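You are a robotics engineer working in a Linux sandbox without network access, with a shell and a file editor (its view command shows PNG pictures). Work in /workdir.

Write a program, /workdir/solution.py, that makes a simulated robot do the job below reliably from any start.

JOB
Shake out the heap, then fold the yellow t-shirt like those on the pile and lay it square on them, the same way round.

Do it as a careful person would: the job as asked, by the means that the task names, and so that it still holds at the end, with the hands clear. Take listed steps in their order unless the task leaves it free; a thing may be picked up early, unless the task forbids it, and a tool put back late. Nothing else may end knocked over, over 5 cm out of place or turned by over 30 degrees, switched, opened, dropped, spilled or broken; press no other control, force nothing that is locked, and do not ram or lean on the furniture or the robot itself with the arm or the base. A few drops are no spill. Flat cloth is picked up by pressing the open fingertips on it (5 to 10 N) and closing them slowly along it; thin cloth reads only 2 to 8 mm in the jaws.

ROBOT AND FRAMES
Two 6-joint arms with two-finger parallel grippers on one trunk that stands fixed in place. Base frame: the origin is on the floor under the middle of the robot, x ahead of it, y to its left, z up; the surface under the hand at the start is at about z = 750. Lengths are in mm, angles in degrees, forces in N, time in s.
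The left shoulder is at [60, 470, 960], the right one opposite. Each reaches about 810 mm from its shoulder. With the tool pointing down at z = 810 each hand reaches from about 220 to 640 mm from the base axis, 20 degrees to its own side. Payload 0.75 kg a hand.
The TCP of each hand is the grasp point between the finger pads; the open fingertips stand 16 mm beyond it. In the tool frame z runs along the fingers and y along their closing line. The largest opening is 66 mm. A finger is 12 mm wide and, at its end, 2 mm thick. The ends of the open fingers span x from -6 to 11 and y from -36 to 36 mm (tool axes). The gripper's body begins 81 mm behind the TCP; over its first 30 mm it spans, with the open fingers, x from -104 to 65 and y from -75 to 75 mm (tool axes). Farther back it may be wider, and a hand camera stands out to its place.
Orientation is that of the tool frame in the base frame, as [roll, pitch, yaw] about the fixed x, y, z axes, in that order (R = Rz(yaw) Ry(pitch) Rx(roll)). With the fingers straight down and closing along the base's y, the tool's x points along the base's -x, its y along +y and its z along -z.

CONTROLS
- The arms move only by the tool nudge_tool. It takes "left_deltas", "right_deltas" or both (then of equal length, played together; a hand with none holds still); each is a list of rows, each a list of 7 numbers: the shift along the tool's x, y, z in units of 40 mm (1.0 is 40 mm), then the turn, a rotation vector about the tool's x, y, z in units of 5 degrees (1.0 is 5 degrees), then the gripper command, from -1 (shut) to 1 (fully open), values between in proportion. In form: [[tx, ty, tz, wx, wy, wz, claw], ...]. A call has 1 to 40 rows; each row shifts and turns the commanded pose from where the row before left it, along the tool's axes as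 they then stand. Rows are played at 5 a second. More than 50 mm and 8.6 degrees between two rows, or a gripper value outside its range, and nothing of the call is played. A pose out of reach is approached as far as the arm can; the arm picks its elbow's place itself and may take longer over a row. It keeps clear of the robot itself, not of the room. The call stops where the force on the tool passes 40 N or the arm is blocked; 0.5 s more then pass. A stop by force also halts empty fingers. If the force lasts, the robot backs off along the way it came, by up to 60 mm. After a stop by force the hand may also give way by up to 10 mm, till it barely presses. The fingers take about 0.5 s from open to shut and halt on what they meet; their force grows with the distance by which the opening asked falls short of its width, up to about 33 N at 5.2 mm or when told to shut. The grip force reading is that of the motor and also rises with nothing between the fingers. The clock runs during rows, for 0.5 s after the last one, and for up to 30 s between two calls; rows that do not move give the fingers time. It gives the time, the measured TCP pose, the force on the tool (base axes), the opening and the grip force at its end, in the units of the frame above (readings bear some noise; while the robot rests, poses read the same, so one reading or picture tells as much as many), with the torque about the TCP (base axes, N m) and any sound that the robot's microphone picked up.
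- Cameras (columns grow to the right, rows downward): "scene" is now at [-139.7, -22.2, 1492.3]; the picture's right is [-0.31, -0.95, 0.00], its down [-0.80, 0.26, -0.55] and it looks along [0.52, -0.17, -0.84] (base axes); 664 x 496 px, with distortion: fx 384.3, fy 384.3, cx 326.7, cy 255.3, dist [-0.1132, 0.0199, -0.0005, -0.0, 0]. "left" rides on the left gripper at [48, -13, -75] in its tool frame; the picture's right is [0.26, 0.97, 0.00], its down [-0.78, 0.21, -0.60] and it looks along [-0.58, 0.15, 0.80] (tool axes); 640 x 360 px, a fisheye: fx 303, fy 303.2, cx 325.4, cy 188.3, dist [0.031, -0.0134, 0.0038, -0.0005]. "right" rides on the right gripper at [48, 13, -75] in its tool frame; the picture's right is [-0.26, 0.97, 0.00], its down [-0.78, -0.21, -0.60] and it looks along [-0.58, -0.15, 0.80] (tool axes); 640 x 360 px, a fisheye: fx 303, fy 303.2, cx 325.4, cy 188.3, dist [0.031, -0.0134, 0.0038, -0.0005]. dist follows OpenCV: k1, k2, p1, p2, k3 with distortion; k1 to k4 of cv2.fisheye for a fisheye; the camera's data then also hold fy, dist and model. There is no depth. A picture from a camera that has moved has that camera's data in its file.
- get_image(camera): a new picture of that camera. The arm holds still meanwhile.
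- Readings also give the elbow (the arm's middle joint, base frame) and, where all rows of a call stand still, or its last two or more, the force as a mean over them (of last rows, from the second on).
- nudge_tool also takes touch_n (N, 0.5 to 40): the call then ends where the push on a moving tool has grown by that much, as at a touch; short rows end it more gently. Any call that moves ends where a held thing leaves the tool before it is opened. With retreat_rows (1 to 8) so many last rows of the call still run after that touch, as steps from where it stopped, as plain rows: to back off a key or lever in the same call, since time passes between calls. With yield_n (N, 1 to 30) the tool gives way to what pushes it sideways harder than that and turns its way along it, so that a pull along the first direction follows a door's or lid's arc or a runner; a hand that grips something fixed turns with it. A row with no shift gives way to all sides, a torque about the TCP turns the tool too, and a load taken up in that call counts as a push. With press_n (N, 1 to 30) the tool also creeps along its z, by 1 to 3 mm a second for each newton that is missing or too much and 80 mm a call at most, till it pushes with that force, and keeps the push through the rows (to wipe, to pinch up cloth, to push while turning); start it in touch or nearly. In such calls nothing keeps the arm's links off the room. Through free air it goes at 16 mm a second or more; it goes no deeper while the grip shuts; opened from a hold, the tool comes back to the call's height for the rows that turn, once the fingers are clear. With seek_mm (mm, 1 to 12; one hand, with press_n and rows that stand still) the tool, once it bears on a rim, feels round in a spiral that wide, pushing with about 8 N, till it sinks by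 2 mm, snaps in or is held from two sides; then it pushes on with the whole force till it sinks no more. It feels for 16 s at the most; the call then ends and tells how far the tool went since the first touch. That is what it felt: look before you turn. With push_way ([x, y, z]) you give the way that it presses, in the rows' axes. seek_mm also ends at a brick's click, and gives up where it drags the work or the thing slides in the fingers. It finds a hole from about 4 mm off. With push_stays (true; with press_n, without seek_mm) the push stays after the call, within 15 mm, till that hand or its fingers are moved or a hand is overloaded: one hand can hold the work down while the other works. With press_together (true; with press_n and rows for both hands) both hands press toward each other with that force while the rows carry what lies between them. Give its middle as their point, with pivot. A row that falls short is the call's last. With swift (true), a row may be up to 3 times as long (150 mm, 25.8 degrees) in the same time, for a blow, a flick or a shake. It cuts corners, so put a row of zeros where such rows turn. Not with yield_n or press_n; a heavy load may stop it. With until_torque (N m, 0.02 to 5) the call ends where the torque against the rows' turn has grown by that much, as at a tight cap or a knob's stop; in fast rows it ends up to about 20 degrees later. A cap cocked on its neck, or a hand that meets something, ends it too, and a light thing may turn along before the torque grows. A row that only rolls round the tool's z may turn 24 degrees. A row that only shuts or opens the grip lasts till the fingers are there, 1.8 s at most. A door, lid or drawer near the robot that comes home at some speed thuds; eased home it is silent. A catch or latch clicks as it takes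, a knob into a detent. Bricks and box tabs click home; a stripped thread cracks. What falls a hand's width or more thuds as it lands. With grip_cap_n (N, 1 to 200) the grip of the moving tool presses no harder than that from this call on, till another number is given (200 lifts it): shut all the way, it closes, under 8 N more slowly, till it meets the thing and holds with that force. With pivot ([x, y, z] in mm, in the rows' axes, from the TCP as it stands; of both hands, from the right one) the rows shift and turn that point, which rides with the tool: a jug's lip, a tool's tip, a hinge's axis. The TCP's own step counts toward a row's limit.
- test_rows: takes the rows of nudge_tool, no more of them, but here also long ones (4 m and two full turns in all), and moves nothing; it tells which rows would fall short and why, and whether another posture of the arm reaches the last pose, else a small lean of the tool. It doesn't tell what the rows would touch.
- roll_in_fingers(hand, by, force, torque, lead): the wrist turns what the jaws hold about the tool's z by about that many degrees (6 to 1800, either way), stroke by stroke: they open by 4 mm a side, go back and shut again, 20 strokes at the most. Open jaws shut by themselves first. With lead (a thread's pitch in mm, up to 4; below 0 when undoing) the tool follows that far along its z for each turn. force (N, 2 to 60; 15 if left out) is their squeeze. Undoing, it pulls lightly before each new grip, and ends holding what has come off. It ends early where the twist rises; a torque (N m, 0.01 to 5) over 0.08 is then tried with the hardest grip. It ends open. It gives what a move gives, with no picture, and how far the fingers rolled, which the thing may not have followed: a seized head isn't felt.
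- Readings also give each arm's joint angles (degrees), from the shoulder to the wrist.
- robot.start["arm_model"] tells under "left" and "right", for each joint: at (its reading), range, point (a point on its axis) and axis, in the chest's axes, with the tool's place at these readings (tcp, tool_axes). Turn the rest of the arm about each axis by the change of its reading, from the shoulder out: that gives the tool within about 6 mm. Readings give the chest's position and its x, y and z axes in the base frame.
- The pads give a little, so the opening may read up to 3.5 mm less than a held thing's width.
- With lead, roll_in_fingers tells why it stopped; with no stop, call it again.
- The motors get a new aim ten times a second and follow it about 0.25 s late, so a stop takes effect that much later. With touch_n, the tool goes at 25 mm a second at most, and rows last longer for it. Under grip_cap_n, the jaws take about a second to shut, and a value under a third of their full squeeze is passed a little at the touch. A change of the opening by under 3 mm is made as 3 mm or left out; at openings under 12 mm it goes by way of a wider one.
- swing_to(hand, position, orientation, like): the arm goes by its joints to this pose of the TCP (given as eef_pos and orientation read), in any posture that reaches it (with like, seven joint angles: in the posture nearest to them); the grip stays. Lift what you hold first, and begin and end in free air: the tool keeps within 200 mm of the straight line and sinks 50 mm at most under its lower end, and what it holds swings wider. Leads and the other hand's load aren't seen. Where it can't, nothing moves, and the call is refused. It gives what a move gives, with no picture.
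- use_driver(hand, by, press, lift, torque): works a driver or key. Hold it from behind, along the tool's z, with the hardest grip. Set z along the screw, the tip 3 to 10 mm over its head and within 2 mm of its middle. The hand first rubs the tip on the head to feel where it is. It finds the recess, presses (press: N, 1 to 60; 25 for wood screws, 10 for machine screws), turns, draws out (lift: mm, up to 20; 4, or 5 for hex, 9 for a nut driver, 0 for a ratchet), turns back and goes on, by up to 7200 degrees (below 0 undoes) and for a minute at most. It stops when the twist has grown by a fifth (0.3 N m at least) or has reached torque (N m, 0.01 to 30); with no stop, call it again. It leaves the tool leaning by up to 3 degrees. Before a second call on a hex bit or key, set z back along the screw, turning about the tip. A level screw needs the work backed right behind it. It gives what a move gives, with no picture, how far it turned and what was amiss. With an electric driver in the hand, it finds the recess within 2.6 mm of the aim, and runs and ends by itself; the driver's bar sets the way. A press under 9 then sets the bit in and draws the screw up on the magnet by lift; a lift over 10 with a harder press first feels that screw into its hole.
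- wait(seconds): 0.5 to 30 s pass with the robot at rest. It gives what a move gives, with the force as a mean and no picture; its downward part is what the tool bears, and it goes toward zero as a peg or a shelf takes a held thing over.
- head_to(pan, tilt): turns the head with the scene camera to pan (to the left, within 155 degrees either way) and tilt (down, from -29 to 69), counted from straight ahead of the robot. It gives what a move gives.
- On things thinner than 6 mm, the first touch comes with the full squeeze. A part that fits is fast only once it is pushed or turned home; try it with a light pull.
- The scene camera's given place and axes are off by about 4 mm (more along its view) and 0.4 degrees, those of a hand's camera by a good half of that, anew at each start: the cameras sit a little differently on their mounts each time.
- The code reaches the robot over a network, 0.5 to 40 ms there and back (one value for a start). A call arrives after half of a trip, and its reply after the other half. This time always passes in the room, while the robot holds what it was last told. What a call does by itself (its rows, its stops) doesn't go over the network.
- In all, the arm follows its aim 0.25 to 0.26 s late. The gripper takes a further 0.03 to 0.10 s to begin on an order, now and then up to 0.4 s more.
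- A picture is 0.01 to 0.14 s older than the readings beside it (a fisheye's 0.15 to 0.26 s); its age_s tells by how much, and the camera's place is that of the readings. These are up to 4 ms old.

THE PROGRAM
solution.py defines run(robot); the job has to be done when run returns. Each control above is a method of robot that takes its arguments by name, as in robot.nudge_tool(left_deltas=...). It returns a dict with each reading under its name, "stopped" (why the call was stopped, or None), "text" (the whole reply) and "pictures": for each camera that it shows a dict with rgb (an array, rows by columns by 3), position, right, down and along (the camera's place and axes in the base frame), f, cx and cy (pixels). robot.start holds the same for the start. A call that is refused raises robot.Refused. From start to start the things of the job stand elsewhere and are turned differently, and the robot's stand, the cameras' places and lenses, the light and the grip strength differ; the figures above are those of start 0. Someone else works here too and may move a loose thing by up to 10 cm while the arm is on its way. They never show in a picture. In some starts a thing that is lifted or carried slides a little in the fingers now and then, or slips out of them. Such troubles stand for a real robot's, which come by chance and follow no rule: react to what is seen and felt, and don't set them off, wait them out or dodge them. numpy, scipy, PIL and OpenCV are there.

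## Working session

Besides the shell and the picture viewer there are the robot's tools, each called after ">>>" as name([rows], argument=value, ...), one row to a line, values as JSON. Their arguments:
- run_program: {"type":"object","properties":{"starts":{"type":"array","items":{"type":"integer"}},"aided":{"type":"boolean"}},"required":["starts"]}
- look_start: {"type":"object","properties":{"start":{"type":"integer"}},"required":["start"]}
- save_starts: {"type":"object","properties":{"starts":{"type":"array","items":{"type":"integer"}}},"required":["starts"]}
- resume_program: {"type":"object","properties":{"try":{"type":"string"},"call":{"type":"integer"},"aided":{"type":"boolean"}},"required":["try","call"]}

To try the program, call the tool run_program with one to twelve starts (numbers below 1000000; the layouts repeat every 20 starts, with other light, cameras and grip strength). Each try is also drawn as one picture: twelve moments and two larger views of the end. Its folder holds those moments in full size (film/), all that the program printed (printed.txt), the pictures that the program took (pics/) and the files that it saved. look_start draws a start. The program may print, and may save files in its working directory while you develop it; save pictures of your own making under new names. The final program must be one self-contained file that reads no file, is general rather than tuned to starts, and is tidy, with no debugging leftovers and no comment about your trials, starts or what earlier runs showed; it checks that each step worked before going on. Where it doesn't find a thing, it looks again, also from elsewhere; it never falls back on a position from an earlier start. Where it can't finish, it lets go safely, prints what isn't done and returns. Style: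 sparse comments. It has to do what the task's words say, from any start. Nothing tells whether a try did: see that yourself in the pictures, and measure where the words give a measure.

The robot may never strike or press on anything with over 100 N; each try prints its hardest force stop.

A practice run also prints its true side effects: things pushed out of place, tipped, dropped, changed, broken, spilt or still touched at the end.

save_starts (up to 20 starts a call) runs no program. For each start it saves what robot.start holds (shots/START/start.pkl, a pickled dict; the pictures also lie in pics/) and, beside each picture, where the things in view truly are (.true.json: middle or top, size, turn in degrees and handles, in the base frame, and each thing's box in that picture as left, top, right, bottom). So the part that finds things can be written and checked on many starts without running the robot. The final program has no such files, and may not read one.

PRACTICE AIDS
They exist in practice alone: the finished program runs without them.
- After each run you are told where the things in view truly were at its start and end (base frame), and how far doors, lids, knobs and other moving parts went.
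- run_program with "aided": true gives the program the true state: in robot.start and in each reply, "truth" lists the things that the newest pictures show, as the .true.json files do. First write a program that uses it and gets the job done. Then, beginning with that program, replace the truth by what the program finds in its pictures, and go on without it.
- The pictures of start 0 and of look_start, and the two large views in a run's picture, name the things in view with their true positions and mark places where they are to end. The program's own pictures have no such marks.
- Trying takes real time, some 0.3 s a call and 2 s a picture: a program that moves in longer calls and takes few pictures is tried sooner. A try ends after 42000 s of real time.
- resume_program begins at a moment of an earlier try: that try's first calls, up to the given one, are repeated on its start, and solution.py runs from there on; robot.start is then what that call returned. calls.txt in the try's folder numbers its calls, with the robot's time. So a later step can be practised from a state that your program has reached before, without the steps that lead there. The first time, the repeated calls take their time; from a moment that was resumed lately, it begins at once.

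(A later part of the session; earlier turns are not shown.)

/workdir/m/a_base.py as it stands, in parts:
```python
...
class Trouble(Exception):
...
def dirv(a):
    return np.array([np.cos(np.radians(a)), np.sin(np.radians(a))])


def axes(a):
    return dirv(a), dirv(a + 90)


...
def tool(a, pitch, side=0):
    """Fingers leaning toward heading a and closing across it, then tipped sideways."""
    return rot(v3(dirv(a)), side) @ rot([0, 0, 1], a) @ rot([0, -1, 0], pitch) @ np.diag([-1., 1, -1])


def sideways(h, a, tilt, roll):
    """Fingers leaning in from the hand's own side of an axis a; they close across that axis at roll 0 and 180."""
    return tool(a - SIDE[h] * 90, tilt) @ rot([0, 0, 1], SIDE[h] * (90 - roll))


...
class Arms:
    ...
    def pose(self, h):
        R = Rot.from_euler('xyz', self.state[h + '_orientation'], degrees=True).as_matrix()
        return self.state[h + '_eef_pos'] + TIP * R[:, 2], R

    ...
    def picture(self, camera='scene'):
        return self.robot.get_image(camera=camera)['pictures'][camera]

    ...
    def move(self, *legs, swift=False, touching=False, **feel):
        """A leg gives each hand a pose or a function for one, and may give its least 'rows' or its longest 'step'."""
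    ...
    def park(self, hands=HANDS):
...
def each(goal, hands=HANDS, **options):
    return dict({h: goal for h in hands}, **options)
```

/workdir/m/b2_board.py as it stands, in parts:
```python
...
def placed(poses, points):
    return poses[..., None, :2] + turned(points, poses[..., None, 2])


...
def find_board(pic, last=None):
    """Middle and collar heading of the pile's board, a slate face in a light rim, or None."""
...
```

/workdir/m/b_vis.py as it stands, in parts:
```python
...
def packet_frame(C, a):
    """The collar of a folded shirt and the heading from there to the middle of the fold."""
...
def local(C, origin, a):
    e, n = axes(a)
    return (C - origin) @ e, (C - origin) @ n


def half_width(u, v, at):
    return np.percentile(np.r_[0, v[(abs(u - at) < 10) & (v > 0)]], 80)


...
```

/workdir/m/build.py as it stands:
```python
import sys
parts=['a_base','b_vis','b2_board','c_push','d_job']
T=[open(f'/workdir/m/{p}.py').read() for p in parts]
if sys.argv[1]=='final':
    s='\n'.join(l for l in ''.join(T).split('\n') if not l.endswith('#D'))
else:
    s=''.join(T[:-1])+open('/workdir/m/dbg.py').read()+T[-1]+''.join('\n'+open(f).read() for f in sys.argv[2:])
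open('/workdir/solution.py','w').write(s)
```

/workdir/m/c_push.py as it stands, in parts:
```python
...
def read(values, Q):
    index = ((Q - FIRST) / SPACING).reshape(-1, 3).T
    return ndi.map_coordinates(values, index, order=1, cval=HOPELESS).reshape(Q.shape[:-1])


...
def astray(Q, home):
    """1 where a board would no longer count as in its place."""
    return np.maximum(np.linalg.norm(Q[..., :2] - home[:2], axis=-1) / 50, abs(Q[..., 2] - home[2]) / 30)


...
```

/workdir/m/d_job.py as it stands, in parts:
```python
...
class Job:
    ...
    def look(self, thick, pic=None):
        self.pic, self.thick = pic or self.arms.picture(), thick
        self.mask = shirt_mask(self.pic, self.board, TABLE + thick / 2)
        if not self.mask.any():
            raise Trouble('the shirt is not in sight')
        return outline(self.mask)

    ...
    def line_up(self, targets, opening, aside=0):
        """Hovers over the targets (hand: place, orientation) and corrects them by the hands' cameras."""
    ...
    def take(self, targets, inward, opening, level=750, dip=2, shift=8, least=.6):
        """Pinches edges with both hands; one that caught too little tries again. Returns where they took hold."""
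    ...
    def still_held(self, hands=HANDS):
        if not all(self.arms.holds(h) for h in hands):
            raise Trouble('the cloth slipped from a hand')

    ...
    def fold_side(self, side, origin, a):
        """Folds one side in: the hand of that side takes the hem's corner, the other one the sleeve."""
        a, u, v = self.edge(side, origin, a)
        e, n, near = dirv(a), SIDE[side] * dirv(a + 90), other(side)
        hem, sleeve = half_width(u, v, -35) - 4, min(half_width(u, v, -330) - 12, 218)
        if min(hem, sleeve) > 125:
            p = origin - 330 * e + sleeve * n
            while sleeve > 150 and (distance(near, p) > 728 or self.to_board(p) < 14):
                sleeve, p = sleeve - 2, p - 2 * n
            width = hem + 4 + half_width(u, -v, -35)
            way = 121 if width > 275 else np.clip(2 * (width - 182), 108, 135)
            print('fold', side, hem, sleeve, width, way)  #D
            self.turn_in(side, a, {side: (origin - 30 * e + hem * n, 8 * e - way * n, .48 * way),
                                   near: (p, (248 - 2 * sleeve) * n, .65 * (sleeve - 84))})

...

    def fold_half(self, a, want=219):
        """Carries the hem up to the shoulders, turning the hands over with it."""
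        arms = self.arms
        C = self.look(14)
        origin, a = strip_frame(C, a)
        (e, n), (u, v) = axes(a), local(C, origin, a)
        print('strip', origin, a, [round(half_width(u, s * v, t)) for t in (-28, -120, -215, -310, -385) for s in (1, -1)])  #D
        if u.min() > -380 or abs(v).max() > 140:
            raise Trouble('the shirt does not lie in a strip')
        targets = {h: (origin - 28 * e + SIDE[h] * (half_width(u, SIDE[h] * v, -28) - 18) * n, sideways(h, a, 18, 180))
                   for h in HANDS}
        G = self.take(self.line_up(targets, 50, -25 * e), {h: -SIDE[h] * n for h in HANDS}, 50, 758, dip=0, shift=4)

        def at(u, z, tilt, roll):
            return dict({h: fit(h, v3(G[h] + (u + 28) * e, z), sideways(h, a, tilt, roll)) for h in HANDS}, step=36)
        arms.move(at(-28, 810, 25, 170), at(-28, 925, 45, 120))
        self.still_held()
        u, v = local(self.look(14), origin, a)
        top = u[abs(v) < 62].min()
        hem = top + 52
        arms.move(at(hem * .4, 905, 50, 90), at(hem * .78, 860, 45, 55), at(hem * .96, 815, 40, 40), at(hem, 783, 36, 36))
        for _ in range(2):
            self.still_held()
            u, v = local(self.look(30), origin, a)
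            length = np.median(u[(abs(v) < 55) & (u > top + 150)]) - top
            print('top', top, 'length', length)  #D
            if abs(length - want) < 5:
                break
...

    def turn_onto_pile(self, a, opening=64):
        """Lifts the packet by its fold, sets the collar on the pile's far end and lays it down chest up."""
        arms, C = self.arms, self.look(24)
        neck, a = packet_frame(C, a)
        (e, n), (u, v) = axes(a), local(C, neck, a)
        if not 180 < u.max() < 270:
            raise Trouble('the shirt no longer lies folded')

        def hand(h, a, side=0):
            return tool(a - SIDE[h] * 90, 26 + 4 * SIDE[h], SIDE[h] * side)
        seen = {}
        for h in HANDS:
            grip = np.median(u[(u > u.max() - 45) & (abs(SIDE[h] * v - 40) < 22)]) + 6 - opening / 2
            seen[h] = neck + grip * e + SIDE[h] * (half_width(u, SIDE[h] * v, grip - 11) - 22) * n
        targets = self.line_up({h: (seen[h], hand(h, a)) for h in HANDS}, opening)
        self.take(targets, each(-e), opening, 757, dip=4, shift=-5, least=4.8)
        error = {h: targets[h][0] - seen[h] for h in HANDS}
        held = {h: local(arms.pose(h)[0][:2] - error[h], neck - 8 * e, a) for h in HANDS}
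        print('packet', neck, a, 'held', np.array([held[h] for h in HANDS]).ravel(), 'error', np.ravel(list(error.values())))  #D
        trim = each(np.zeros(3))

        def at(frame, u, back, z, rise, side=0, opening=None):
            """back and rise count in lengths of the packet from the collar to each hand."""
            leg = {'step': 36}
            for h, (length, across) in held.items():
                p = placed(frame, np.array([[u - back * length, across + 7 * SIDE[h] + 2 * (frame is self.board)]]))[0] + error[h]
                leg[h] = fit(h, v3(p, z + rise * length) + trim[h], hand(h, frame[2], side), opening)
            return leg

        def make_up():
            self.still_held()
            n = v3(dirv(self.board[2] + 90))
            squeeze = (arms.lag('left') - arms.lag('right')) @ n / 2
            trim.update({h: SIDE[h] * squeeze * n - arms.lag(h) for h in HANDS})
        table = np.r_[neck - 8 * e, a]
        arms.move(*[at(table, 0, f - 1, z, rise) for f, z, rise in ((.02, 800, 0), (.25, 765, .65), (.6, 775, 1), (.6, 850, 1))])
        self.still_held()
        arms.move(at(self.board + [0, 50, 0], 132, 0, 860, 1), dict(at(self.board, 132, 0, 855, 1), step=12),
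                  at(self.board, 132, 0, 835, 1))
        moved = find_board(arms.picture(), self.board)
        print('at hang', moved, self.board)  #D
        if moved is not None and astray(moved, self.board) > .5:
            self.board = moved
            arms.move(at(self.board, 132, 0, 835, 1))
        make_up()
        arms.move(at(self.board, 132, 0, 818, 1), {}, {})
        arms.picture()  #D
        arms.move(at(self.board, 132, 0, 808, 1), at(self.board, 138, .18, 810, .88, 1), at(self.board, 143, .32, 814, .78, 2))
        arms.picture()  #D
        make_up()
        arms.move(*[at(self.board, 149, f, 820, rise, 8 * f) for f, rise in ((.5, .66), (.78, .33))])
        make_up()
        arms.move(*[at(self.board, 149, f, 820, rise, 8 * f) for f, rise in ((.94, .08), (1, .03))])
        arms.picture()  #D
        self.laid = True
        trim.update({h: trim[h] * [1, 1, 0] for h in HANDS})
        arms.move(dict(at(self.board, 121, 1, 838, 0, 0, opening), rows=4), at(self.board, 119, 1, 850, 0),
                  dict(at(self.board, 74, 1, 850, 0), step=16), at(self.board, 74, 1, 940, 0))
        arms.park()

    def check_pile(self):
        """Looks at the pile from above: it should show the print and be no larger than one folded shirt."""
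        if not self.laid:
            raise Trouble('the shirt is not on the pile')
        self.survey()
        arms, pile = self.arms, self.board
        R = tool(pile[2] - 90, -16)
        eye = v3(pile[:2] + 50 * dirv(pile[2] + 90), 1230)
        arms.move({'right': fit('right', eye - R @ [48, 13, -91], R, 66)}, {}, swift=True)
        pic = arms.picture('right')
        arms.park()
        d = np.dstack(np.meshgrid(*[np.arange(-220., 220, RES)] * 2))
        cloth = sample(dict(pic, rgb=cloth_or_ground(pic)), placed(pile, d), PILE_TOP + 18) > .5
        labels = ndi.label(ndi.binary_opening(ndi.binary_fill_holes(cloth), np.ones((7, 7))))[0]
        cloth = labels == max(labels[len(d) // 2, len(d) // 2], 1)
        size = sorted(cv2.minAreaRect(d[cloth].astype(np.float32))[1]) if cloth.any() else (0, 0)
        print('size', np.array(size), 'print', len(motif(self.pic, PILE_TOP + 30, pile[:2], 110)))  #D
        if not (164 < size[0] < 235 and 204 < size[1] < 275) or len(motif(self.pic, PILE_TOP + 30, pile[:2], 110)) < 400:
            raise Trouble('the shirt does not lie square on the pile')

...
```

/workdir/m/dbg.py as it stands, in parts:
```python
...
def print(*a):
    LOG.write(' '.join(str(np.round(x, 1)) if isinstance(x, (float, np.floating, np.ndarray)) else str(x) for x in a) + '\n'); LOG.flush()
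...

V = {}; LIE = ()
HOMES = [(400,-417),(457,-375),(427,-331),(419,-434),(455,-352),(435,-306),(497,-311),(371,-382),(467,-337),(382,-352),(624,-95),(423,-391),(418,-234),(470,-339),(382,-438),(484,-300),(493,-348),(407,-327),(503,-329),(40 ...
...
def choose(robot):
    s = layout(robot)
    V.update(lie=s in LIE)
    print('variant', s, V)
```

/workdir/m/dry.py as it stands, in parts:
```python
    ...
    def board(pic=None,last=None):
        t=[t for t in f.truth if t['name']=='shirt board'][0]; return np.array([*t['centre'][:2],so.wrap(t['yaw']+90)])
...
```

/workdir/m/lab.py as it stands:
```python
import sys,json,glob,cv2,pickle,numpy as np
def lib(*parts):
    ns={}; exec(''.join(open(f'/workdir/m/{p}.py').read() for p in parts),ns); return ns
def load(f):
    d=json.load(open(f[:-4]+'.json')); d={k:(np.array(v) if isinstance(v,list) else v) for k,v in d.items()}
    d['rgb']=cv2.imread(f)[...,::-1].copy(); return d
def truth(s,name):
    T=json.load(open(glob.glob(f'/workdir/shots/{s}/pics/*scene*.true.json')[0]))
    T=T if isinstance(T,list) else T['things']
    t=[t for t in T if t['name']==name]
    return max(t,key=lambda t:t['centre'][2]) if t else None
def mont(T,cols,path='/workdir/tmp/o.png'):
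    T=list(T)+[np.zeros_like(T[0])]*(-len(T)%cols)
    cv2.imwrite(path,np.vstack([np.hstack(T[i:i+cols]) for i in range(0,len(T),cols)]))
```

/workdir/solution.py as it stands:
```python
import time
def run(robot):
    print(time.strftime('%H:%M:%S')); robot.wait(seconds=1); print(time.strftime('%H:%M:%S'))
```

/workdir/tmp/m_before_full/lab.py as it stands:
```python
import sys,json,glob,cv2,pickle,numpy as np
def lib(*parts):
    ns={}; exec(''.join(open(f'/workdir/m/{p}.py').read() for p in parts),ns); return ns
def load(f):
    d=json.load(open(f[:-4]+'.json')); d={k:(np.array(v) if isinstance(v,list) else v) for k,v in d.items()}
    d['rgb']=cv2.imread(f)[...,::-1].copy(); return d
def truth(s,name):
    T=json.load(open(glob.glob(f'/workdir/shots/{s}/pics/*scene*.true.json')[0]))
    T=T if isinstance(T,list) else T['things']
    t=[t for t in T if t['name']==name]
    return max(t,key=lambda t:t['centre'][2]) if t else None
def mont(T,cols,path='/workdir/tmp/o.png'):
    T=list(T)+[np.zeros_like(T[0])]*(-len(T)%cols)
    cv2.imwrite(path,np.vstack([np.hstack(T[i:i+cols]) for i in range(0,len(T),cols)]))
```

View /workdir/tmp/o.png

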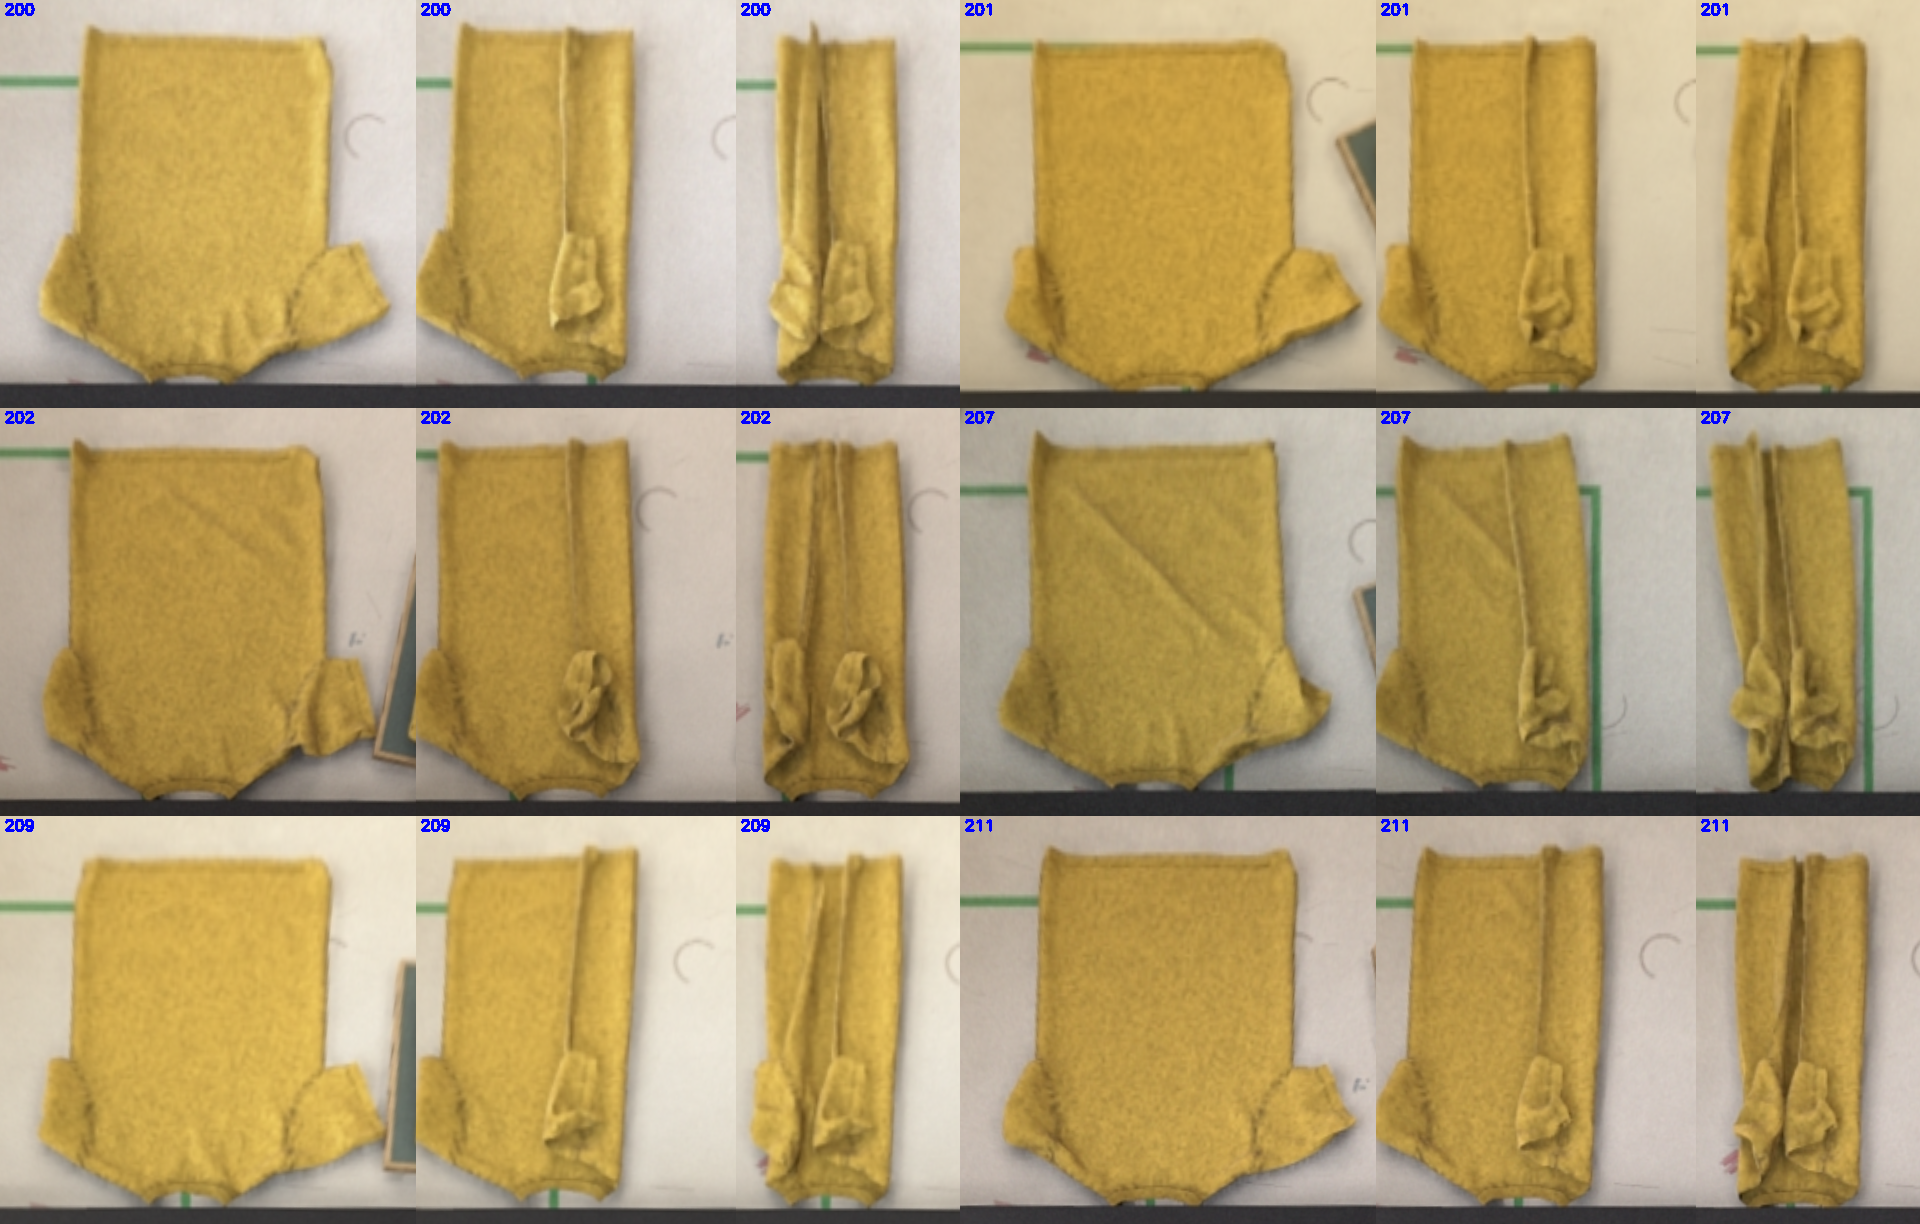

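```bash
cd /workdir; python3 - <<'E'
def sub(f,a,b):
    s=open(f).read(); assert s.count(a)==1,(f,a); open(f,'w').write(s.replace(a,b))
f='m/d_job.py'
sub(f,"(248 - 2 * sleeve) * n","(201 - 1.72 * sleeve) * n")
sub(f,"way = 121 if width > 275 else np.clip(2 * (width - 182), 108, 135)","way = 121 if width > 275 else np.clip(2 * (width - 176), 112, 135)")
sub(f,"def fold_half(self, a, want=219):","def fold_half(self, a, want=214):")
sub(f,"hem = top + 52","hem = top + 36")
sub(f,"(half_width(u, SIDE[h] * v, -28) - 18) * n, sideways(h, a, 18, 180))","(half_width(u, SIDE[h] * v, -28) + 7 - V['w'] / 2) * n, sideways(h, a, 18, 180))")
sub(f,"self.line_up(targets, 50, -25 * e), {h: -SIDE[h] * n for h in HANDS}, 50, 758","self.line_up(targets, V['w'], -25 * e), {h: -SIDE[h] * n for h in HANDS}, V['w'], 758")
s=open(f).read()
a=s.index("    def turn_onto_pile"); b=s.index("    def check_pile")
s=s[:a]+'''    def turn_onto_pile(self, a, opening=64):
        """Lifts the packet by its fold, lowers it behind the pile and draws it over the pile, chest up."""
        arms, C = self.arms, self.look(24)
        neck, a = packet_frame(C, a)
        (e, n), (u, v) = axes(a), local(C, neck, a)
        if not 180 < u.max() < 270:
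            raise Trouble('the shirt no longer lies folded')

        def hand(h, a, side=0):
            return tool(a - SIDE[h] * 90, 35 + 7 * SIDE[h], SIDE[h] * side)
        seen = {}
        for h in HANDS:
            grip = np.median(u[(u > u.max() - 45) & (abs(SIDE[h] * v - 40) < 22)]) + 6 - opening / 2
            seen[h] = neck + grip * e + SIDE[h] * (half_width(u, SIDE[h] * v, grip - 11) - 24) * n
        targets = self.line_up({h: (seen[h], hand(h, a)) for h in HANDS}, opening)
        self.take(targets, each(-e), opening, 759, dip=4, shift=-5, least=4.8)
        error = {h: targets[h][0] - seen[h] for h in HANDS}
        held = {h: local(arms.pose(h)[0][:2] - error[h], neck - 8 * e, a) for h in HANDS}
        print('packet', neck, a, 'held', np.array([held[h] for h in HANDS]).ravel(), 'error', np.ravel(list(error.values())))  #D
        trim = each(np.zeros(3))

        def at(frame, u, back, z, rise, side=0, opening=None):
            """back and rise count in lengths of the packet from the collar to each hand."""
            leg = {'step': 36}
            for h, (length, across) in held.items():
                p = placed(frame, np.array([[u - back * length, across + 7 * SIDE[h] + 2 * (frame is self.board)]]))[0] + error[h]
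                leg[h] = fit(h, v3(p, z + rise * length) + trim[h], hand(h, frame[2], side), opening)
            return leg

        def make_up():
            self.still_held()
            n = v3(dirv(self.board[2] + 90))
            squeeze = (arms.lag('left') - arms.lag('right')) @ n / 2
            trim.update({h: SIDE[h] * squeeze * n - arms.lag(h) for h in HANDS})

        def drawn(f):
            return at(self.board, 134 + 11 * f, f, 744 + 80 * f, 1 - f, 18 - 12 * f)
        table = np.r_[neck - 8 * e, a]
        arms.move(*[at(table, 0, f - 1, z, rise) for f, z, rise in ((.02, 800, 0), (.25, 765, .65), (.6, 775, 1), (.6, 830, 1))])
        self.still_held()
        arms.move(at(self.board + [0, 50, 0], 134, 0, 840, 1, 18), dict(at(self.board, 134, 0, 835, 1, 18), step=12))
        moved = find_board(arms.picture(), self.board)
        print('at hang', moved, self.board)  #D
        if moved is not None and astray(moved, self.board) > .5:
            self.board = moved
            arms.move(at(self.board, 134, 0, 835, 1, 18))
        arms.move(dict(at(self.board, 134, 0, 770, 1, 18), step=20))
        arms.picture()  #D
        for way in ((0, .25), (.5, .75), (1,)):
            make_up()
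            arms.move(*[dict(drawn(f), step=24) for f in way])
            arms.picture()  #D
        arms.picture('left'), arms.picture('right')  #D
        self.laid = True
        make_up()
        z, sweep = ((838, 850), (824, 836), (824, 0))[V['rel']]
        arms.move(dict(at(self.board, 117, 1, z, 0, 0, opening), rows=4))
        arms.picture('left'), arms.picture('right')  #D
        if sweep:
            arms.move(at(self.board, 115, 1, sweep + 4, 0), dict(at(self.board, 70, 1, sweep, 0), step=16))
        arms.move(each(by((0, 0, 90))))
        arms.park()

'''+s[b:]
open(f,'w').write(s)
sub('m/dbg.py',"V.update(lie=s in LIE)","k = ORDER.index(s) if s in ORDER else 0\n    V.update(lie=s in LIE, rel=k % 3, w=(50, 36)[k // 3 % 2])")
sub('m/dbg.py',"V = {}; LIE = ()","V = {}; LIE = (); ORDER = [0, 1, 2, 3, 4, 5, 6, 7, 8, 9, 11, 12]")
E
python3 m/build.py dev; python3 m/dry.py 2 6 0 | grep -v platform
```

```text
   stroke 0 [ 427. -331.  -31.] -> [ 377. -412.] -5 left 944
   stroke 4 [ 377. -412.   -5.] -> [ 353. -265.] 9 left 769
   stroke 4 [ 353. -265.    9.] -> [ 380. -341.] 24 left 808
   stroke 4 [ 380. -341.   24.] -> [ 400. -442.] -5 left 982
   stroke 4 [ 400. -442.   -5.] -> [ 412. -351.] -10 left 924
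2 time 236 cpu 3 ['Not done: the shirt does not lie square on the pile', 'run', 'check_pile']
   stroke 0 [ 497. -311.  -27.] -> [ 461. -428.] -1 left 991
   stroke 4 [ 461. -428.   -1.] -> [ 413. -278.] 35 left 762
   stroke 4 [ 413. -278.   35.] -> [ 454. -451.] -10 left 1032
   stroke 4 [ 454. -451.  -10.] -> [ 479. -308.] -8 left 924
6 time 229 cpu 3 ['Not done: the shirt does not lie square on the pile', 'run', 'check_pile']
    ['fold_half:1117', 'g:31', 'twice:948'] {'hands': (-45, 1)}
   stroke 4 [ 400. -417.   -9.] -> [ 389. -279.] 21 left 769
   stroke 4 [ 389. -279.   21.] -> [ 394. -418.] -12 left 977
0 time 210 cpu 3 ['Not done: the shirt does not lie square on the pile', 'run', 'check_pile']
```

```bash
cd /workdir; sed -i 's/hem = top + 36/hem = top + 41/' m/d_job.py; python3 m/build.py dev
```

```text
(no output)
```

>>> run_program(starts=[200,201,202,203,204,205,206,207,208,209,211,212], aided=true)

```text
start 200: the program ran to its end; ended at 167 s after 144 calls; force stops 0; side effects: none; picture: runs/042_start200/film.png
truly, at the start (base frame, mm): t-shirt middle [338.0, -33.0, 780.0], its own corners (two of the hem, then the upper outer ends) [[312.0, -38.0, 762.0], [333.0, -50.0, 751.0], [383.0, -129.0, 751.0], [327.0, 71.0, 766.0]], the middle of its top edge [391.0, -21.0, 752.0], 22% lying open; folded t-shirt middle [400.0, -419.0, 793.0], turned -99.0 degrees; folded t-shirt middle [401.0, -425.0, 772.0], turned -100.0 degrees; shirt board middle [400.0, -417.0, 756.0], turned -100.0 degrees
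truly, at the end (base frame, mm): t-shirt middle [409.0, -405.0, 820.0], its own corners (two of the hem, then the upper outer ends) [[489.0, -357.0, 812.0], [466.0, -491.0, 822.0], [465.0, -453.0, 821.0], [439.0, -360.0, 836.0]], the middle of its top edge [519.0, -426.0, 797.0], 25% lying open; folded t-shirt middle [403.0, -410.0, 793.0], turned -100.0 degrees; folded t-shirt middle [403.0, -416.0, 772.0], turned -101.0 degrees; shirt board middle [402.0, -409.0, 756.0], turned -100.0 degrees

start 201: the program ran to its end; ended at 159 s after 137 calls; force stops 0; side effects: none; picture: runs/042_start201/film.png
truly, at the start (base frame, mm): t-shirt middle [488.0, -6.0, 780.0], its own corners (two of the hem, then the upper outer ends) [[462.0, -9.0, 762.0], [482.0, -23.0, 751.0], [527.0, -105.0, 751.0], [484.0, 98.0, 766.0]], the middle of its top edge [542.0, 2.0, 752.0], 22% lying open; folded t-shirt middle [458.0, -376.0, 793.0], turned -65.0 degrees; folded t-shirt middle [459.0, -378.0, 772.0], turned -66.0 degrees; shirt board middle [457.0, -375.0, 756.0], turned -65.0 degrees
truly, at the end (base frame, mm): t-shirt middle [464.0, -375.0, 819.0], its own corners (two of the hem, then the upper outer ends) [[514.0, -268.0, 807.0], [564.0, -402.0, 814.0], [537.0, -399.0, 828.0], [463.0, -321.0, 828.0]], the middle of its top edge [561.0, -323.0, 802.0], 27% lying open; folded t-shirt middle [462.0, -380.0, 793.0], turned -63.0 degrees; folded t-shirt middle [463.0, -382.0, 772.0], turned -64.0 degrees; shirt board middle [461.0, -379.0, 756.0], turned -63.0 degrees

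start 202: the program ran to its end; ended at 226 s after 174 calls; force stops 0; side effects: none; picture: runs/042_start202/film.png
truly, at the start (base frame, mm): t-shirt middle [489.0, 43.0, 780.0], its own corners (two of the hem, then the upper outer ends) [[464.0, 37.0, 762.0], [485.0, 25.0, 751.0], [540.0, -50.0, 751.0], [473.0, 146.0, 766.0]], the middle of its top edge [542.0, 57.0, 752.0], 22% lying open; folded t-shirt middle [426.0, -332.0, 793.0], turned -120.0 degrees; folded t-shirt middle [426.0, -327.0, 772.0], turned -121.0 degrees; shirt board middle [427.0, -331.0, 756.0], turned -121.0 degrees
truly, at the end (base frame, mm): t-shirt middle [407.0, -341.0, 819.0], its own corners (two of the hem, then the upper outer ends) [[519.0, -304.0, 814.0], [446.0, -425.0, 821.0], [451.0, -410.0, 824.0], [450.0, -262.0, 824.0]], the middle of its top edge [508.0, -387.0, 803.0], 27% lying open; folded t-shirt middle [404.0, -336.0, 793.0], turned -105.0 degrees; folded t-shirt middle [404.0, -337.0, 772.0], turned -107.0 degrees; shirt board middle [404.0, -334.0, 756.0], turned -106.0 degrees

start 203: the program ran to its end; ended at 167 s after 142 calls; force stops 0; side effects: none; picture: runs/042_start203/film.png
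truly, at the start (base frame, mm): t-shirt middle [410.0, -9.0, 780.0], its own corners (two of the hem, then the upper outer ends) [[392.0, -28.0, 762.0], [416.0, -27.0, 751.0], [502.0, -63.0, 751.0], [343.0, 70.0, 766.0]], the middle of its top edge [448.0, 30.0, 752.0], 21% lying open; folded t-shirt middle [419.0, -435.0, 793.0], turned -60.0 degrees; folded t-shirt middle [419.0, -437.0, 772.0], turned -62.0 degrees; shirt board middle [418.0, -434.0, 756.0], turned -61.0 degrees
truly, at the end (base frame, mm): t-shirt middle [430.0, -435.0, 821.0], its own corners (two of the hem, then the upper outer ends) [[483.0, -372.0, 805.0], [532.0, -491.0, 811.0], [499.0, -451.0, 827.0], [452.0, -352.0, 846.0]], the middle of its top edge [539.0, -418.0, 794.0], 25% lying open; folded t-shirt middle [420.0, -446.0, 793.0], turned -63.0 degrees; folded t-shirt middle [420.0, -448.0, 772.0], turned -65.0 degrees; shirt board middle [419.0, -445.0, 756.0], turned -64.0 degrees

start 204: the program ran to its end; ended at 183 s after 148 calls; force stops 0; side effects: none; picture: runs/042_start204/film.png
truly, at the start (base frame, mm): t-shirt middle [422.0, 59.0, 780.0], its own corners (two of the hem, then the upper outer ends) [[399.0, 47.0, 762.0], [423.0, 40.0, 751.0], [493.0, -21.0, 751.0], [383.0, 155.0, 766.0]], the middle of its top edge [471.0, 85.0, 752.0], 22% lying open; folded t-shirt middle [456.0, -353.0, 793.0], turned -64.0 degrees; folded t-shirt middle [456.0, -356.0, 772.0], turned -65.0 degrees; shirt board middle [455.0, -352.0, 756.0], turned -65.0 degrees
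truly, at the end (base frame, mm): t-shirt middle [447.0, -336.0, 818.0], its own corners (two of the hem, then the upper outer ends) [[494.0, -258.0, 814.0], [558.0, -378.0, 806.0], [520.0, -334.0, 812.0], [450.0, -248.0, 831.0]], the middle of its top edge [559.0, -288.0, 804.0], 28% lying open; folded t-shirt middle [456.0, -349.0, 793.0], turned -66.0 degrees; folded t-shirt middle [457.0, -350.0, 772.0], turned -67.0 degrees; shirt board middle [455.0, -348.0, 756.0], turned -66.0 degrees

start 205: the program ran to its end; ended at 181 s after 145 calls; force stops 0; side effects: none; picture: runs/042_start205/film.png
truly, at the start (base frame, mm): t-shirt middle [483.0, 81.0, 780.0], its own corners (two of the hem, then the upper outer ends) [[458.0, 71.0, 762.0], [481.0, 63.0, 751.0], [546.0, -4.0, 751.0], [452.0, 180.0, 766.0]], the middle of its top edge [533.0, 103.0, 752.0], 22% lying open; folded t-shirt middle [436.0, -307.0, 793.0], turned -93.0 degrees; folded t-shirt middle [437.0, -309.0, 772.0], turned -94.0 degrees; shirt board middle [435.0, -306.0, 756.0], turned -93.0 degrees
truly, at the end (base frame, mm): t-shirt middle [435.0, -323.0, 821.0], its own corners (two of the hem, then the upper outer ends) [[501.0, -272.0, 805.0], [521.0, -376.0, 808.0], [475.0, -364.0, 826.0], [458.0, -255.0, 832.0]], the middle of its top edge [543.0, -305.0, 796.0], 25% lying open; folded t-shirt middle [428.0, -329.0, 793.0], turned -81.0 degrees; folded t-shirt middle [431.0, -322.0, 772.0], turned -83.0 degrees; shirt board middle [428.0, -328.0, 756.0], turned -82.0 degrees

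start 206: the program ran to its end; ended at 218 s after 173 calls; force stops 0; side effects: none; picture: runs/042_start206/film.png
truly, at the start (base frame, mm): t-shirt middle [400.0, 83.0, 780.0], its own corners (two of the hem, then the upper outer ends) [[378.0, 69.0, 762.0], [402.0, 65.0, 751.0], [479.0, 12.0, 751.0], [351.0, 175.0, 766.0]], the middle of its top edge [445.0, 114.0, 752.0], 22% lying open; folded t-shirt middle [496.0, -312.0, 793.0], turned -116.0 degrees; folded t-shirt middle [496.0, -307.0, 772.0], turned -117.0 degrees; shirt board middle [497.0, -311.0, 756.0], turned -117.0 degrees
truly, at the end (base frame, mm): t-shirt middle [477.0, -288.0, 821.0], its own corners (two of the hem, then the upper outer ends) [[552.0, -249.0, 811.0], [544.0, -345.0, 822.0], [525.0, -357.0, 828.0], [490.0, -228.0, 828.0]], the middle of its top edge [596.0, -293.0, 805.0], 25% lying open; folded t-shirt middle [488.0, -294.0, 793.0], turned -100.0 degrees; folded t-shirt middle [489.0, -299.0, 772.0], turned -101.0 degrees; shirt board middle [488.0, -292.0, 756.0], turned -100.0 degrees

start 207: the program ran to its end; ended at 169 s after 149 calls; force stops 1, the hardest at 40 N; side effects: none; picture: runs/042_start207/film.png
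truly, at the start (base frame, mm): t-shirt middle [362.0, -95.0, 780.0], its own corners (two of the hem, then the upper outer ends) [[336.0, -97.0, 762.0], [355.0, -112.0, 751.0], [397.0, -195.0, 751.0], [362.0, 9.0, 766.0]], the middle of its top edge [417.0, -89.0, 752.0], 22% lying open; folded t-shirt middle [371.0, -383.0, 793.0], turned -73.0 degrees; folded t-shirt middle [373.0, -379.0, 772.0], turned -74.0 degrees; shirt board middle [371.0, -382.0, 756.0], turned -74.0 degrees
truly, at the end (base frame, mm): t-shirt middle [386.0, -376.0, 817.0], its own corners (two of the hem, then the upper outer ends) [[461.0, -299.0, 810.0], [477.0, -470.0, 816.0], [464.0, -390.0, 809.0], [412.0, -313.0, 829.0]], the middle of its top edge [485.0, -336.0, 797.0], 27% lying open; folded t-shirt middle [380.0, -389.0, 793.0], turned -70.0 degrees; folded t-shirt middle [381.0, -387.0, 772.0], turned -71.0 degrees; shirt board middle [379.0, -388.0, 756.0], turned -71.0 degrees

start 208: the program ran to its end; ended at 460 s after 381 calls; force stops 0; side effects: none; picture: runs/042_start208/film.png
truly, at the start (base frame, mm): t-shirt middle [401.0, -93.0, 780.0], its own corners (two of the hem, then the upper outer ends) [[374.0, -93.0, 762.0], [392.0, -110.0, 751.0], [423.0, -196.0, 751.0], [413.0, 10.0, 766.0]], the middle of its top edge [455.0, -95.0, 752.0], 22% lying open; folded t-shirt middle [468.0, -339.0, 793.0], turned -93.0 degrees; folded t-shirt middle [469.0, -340.0, 772.0], turned -94.0 degrees; shirt board middle [467.0, -337.0, 756.0], turned -93.0 degrees
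truly, at the end (base frame, mm): t-shirt middle [457.0, -338.0, 821.0], its own corners (two of the hem, then the upper outer ends) [[538.0, -291.0, 810.0], [534.0, -431.0, 804.0], [499.0, -434.0, 814.0], [481.0, -266.0, 827.0]], the middle of its top edge [571.0, -325.0, 805.0], 26% lying open; folded t-shirt middle [475.0, -333.0, 793.0], turned -90.0 degrees; folded t-shirt middle [476.0, -332.0, 772.0], turned -91.0 degrees; shirt board middle [474.0, -332.0, 756.0], turned -91.0 degrees

start 209: the simulator could not run this start; take another

start 211: the simulator could not run this start; take another

start 212: the program ran to its end; ended at 172 s after 139 calls; force stops 0; side effects: none; picture: runs/042_start212/film.png
truly, at the start (base frame, mm): t-shirt middle [497.0, 61.0, 780.0], its own corners (two of the hem, then the upper outer ends) [[472.0, 55.0, 762.0], [493.0, 43.0, 751.0], [548.0, -33.0, 751.0], [481.0, 164.0, 766.0]], the middle of its top edge [551.0, 75.0, 752.0], 22% lying open; folded t-shirt middle [419.0, -235.0, 793.0], turned -62.0 degrees; folded t-shirt middle [419.0, -237.0, 772.0], turned -63.0 degrees; shirt board middle [418.0, -234.0, 756.0], turned -63.0 degrees
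truly, at the end (base frame, mm): t-shirt middle [424.0, -221.0, 818.0], its own corners (two of the hem, then the upper outer ends) [[474.0, -150.0, 806.0], [516.0, -236.0, 809.0], [505.0, -253.0, 822.0], [401.0, -131.0, 818.0]], the middle of its top edge [522.0, -176.0, 788.0], 27% lying open; folded t-shirt middle [415.0, -232.0, 793.0], turned -63.0 degrees; folded t-shirt middle [415.0, -234.0, 772.0], turned -64.0 degrees; shirt board middle [414.0, -231.0, 756.0], turned -63.0 degrees
```

```bash
cd /workdir; ls -d runs/042*; for d in runs/042_start*; do echo "== $d $(grep -h '^#' $d/log.txt | awk '{print $6}' | uniq | sed -n '1p;$p' | tr '\n' ' ')"; grep -E "^(Not done|Trying|choice|tuck|size|neat|strip|top|   RETRY|SHORT)" $d/log.txt | grep -v "choice ends\|choice hem" | cut -c1-150; done; python3 m/res.py 042
```

```text
runs/042_start200
runs/042_start201
runs/042_start202
runs/042_start203
runs/042_start204
runs/042_start205
runs/042_start206
runs/042_start207
runs/042_start208
runs/042_start209
runs/042_start211
runs/042_start212
== runs/042_start200 05:17 06:14 
strip [653.7  35.5] 3.6 [73, 73, 77, 76, 76, 75, 76, 76, 80, 74]
top -354.5 length 227.4
top -354.5 length 210.2
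neat 225.4 [[85, 88, 89, 88, 88, 87, 87, 86, 85, 84], [84, 85, 86, 85, 84, 84, 84, 85, 85, 85]]
size [190.1 213.5] print 1624
== runs/042_start201 05:17 06:14 
strip [657.9  19.8] 3.5 [81, 82, 83, 84, 85, 83, 82, 80, 82, 87]
top -364.9 length 228.4
top -364.9 length 210.5
neat 228.6 [[85, 89, 91, 93, 94, 94, 94, 94, 94, 94], [93, 93, 95, 95, 96, 98, 97, 96, 94, 94]]
SHORT left 9 [ 282.8 -277.4  817.7]
SHORT left 3 [ 281.2 -278.5  833.7]
SHORT left 27 [ 243.9 -303.6  829.7]
size [202.  218.2] print 2038
== runs/042_start202 05:16 06:21 
strip [659.7  15.7] -0.5 [76, 76, 81, 81, 82, 84, 93, 84, 85, 87]
top -353.7 length 227.9
top -353.7 length 210.3
neat 229.4 [[87, 87, 87, 90, 94, 93, 92, 93, 93, 93], [86, 91, 92, 92, 93, 94, 94, 93, 93, 93]]
size [196. 218.] print 1570
== runs/042_start203 05:17 06:16 
strip [661.6   7.6] -1.3 [80, 74, 80, 78, 72, 79, 80, 76, 77, 72]
top -354.7 length 223.1
top -354.7 length 212.7
neat 227.1 [[86, 95, 97, 94, 91, 91, 90, 88, 87, 85], [90, 91, 91, 91, 90, 89, 88, 88, 88, 86]]
size [190. 226.] print 145
Not done: the shirt does not lie square on the pile
== runs/042_start204 05:17 06:19 
strip [649.7   2.7] -2.7 [76, 76, 82, 81, 80, 81, 102, 83, 80, 91]
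top -355.7 length 221.5
top -355.7 length 213.1
neat 230.2 [[93, 94, 100, 105, 104, 95, 93, 93, 92, 90], [86, 90, 92, 91, 91, 92, 93, 93, 92, 91]]
SHORT left 12 [ 346.6 -261.2  823.2]
SHORT left 18 [ 313.2 -278.3  815.9]
SHORT left 12 [ 311.4 -279.3  831.9]
SHORT left 24 [ 272.3 -301.5  827.9]
size [200. 214.] print 1610
== runs/042_start205 05:14 06:16 
strip [667.8  21.8] 6.3 [77, 77, 82, 82, 82, 81, 78, 79, 88, 82]
top -371.9 length 226.2
top -371.9 length 211.1
neat 232.3 [[84, 83, 85, 88, 91, 94, 93, 91, 93, 93], [100, 99, 97, 98, 98, 98, 98, 97, 95, 91]]
size [184. 214.] print 1857
== runs/042_start206 05:14 06:18 
strip [657.6   3.5] 1.4 [80, 77, 81, 83, 83, 85, 84, 82, 87, 85]
top -360.1 length 224.8
top -360.1 length 211.2
neat 230.5 [[87, 91, 93, 95, 95, 95, 94, 93, 92, 90], [91, 91, 91, 90, 89, 89, 90, 90, 91, 91]]
size [176.5 219. ] print 1880
== runs/042_start207 05:14 06:11 
   RETRY ['left']
strip [6.643e+02 3.000e-01] -3.9 [82, 81, 84, 85, 85, 85, 81, 80, 82, 83]
top -353.0 length 229.0
top -353.0 length 213.7
neat 228.4 [[88, 88, 87, 88, 90, 91, 91, 92, 93, 92], [101, 102, 101, 100, 99, 99, 97, 96, 94, 93]]
size [207.4 220.7] print 1726
== runs/042_start208 05:14 07:00 
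strip [641.3  -2.1] 1.8 [74, 75, 82, 80, 81, 81, 78, 79, 83, 78]
top -356.3 length 204.2
top -356.3 length 205.2
neat 228.4 [[89, 91, 91, 92, 91, 90, 91, 91, 91, 91], [90, 92, 98, 102, 102, 102, 100, 97, 93, 89]]
SHORT left 3 [ 555.1 -168.8 1026.1]
Trying again: stopped in row 3 (left hand): the arm was blocked; the commanded pose is now the measured one
Trying again: stopped in row 4 (left hand): the arm was blocked; the commanded pose is now the measured one
choice third ['third', 'ends', 'alone']
choice third ['third', 'ends', 'alone']
choice sleeves ['sleeves', 'hem', 'ends', 'alone']
   RETRY ['right']
strip [662.    1.7] 1.5 [79, 85, 84, 83, 84, 79, 82, 87, 77, 69]
top -370.8 length 198.9
top -370.8 length 201.6
neat 224.6 [[93, 101, 104, 105, 102, 98, 96, 93, 92, 89], [85, 97, 110, 109, 103, 99, 97, 95, 92, 91]]
size [196. 204.] print 1023
Not done: the shirt does not lie square on the pile
== runs/042_start209 05:16 06:15 
strip [647.7  23.6] 1.0 [77, 78, 82, 82, 82, 82, 82, 80, 81, 81]
top -347.7 length 215.9
neat 226.7 [[83, 83, 83, 84, 85, 85, 86, 87, 87, 87], [89, 91, 91, 91, 91, 90, 89, 88, 87, 87]]
size [184. 230.] print 2015
== runs/042_start211 05:14 06:15 
strip [656.2  12.6] 0.1 [74, 74, 84, 82, 82, 86, 93, 86, 92, 92]
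top -359.8 length 229.0
top -359.8 length 207.6
neat 234.0 [[94, 93, 92, 94, 97, 97, 92, 91, 91, 92], [90, 91, 93, 93, 94, 95, 93, 93, 93, 91]]
SHORT left 15 [ 224.1 -286.9  830.4]
size [210.8 220.6] print 1777
== runs/042_start212 05:14 06:13 
strip [661.1  -8.4] -1.3 [78, 72, 84, 84, 84, 88, 97, 90, 87, 92]
top -365.6 length 218.5
neat 232.4 [[86, 90, 97, 101, 99, 98, 100, 98, 94, 94], [97, 96, 96, 95, 95, 94, 94, 93, 94, 94]]
SHORT left 21 [ 372.5 -260.   822.9]
SHORT left 30 [ 341.2 -282.3  822.1]
size [202.1 224.4] print 1720
042_start200 neck [117.   4.] centre [5. 6.] top 848.0 pile on board [ 1. -1.] 0.0
042_start201 neck [114.   6.] centre [4. 4.] top 845.0 pile on board [ 0. -1.] 0.0
042_start202 neck [114. -22.] centre [ 4. -4.] top 843.0 pile on board [ 1. -2.] 1.0
042_start203 neck [119. -29.] centre [14.  5.] top 848.0 pile on board [ 0. -1.] 1.0
042_start204 neck [119.  14.] centre [-3. 16.] top 843.0 pile on board [ 1. -1.] 0.0
042_start205 neck [117.   6.] centre [8. 5.] top 851.0 pile on board [-0. -1.] 1.0
042_start206 neck [106.  20.] centre [-12.   4.] top 843.0 pile on board [ 0. -2.] 0.0
042_start207 neck [117.  14.] centre [10. 10.] top 844.0 pile on board [ 1. -1.] 1.0
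042_start208 neck [96.  8.] centre [-18.  -5.] top 859.0 pile on board [ 1. -1.] 1.0
042_start209 neck [121.   9.] centre [19.  6.] top 845.0 pile on board [ 0. -2.] 1.0
042_start211 neck [105.  38.] centre [-1. 14.] top 839.0 pile on board [-0. -1.] 0.0
042_start212 neck [121.   1.] centre [13.  6.] top 844.0 pile on board [ 0. -1.] 0.0
```

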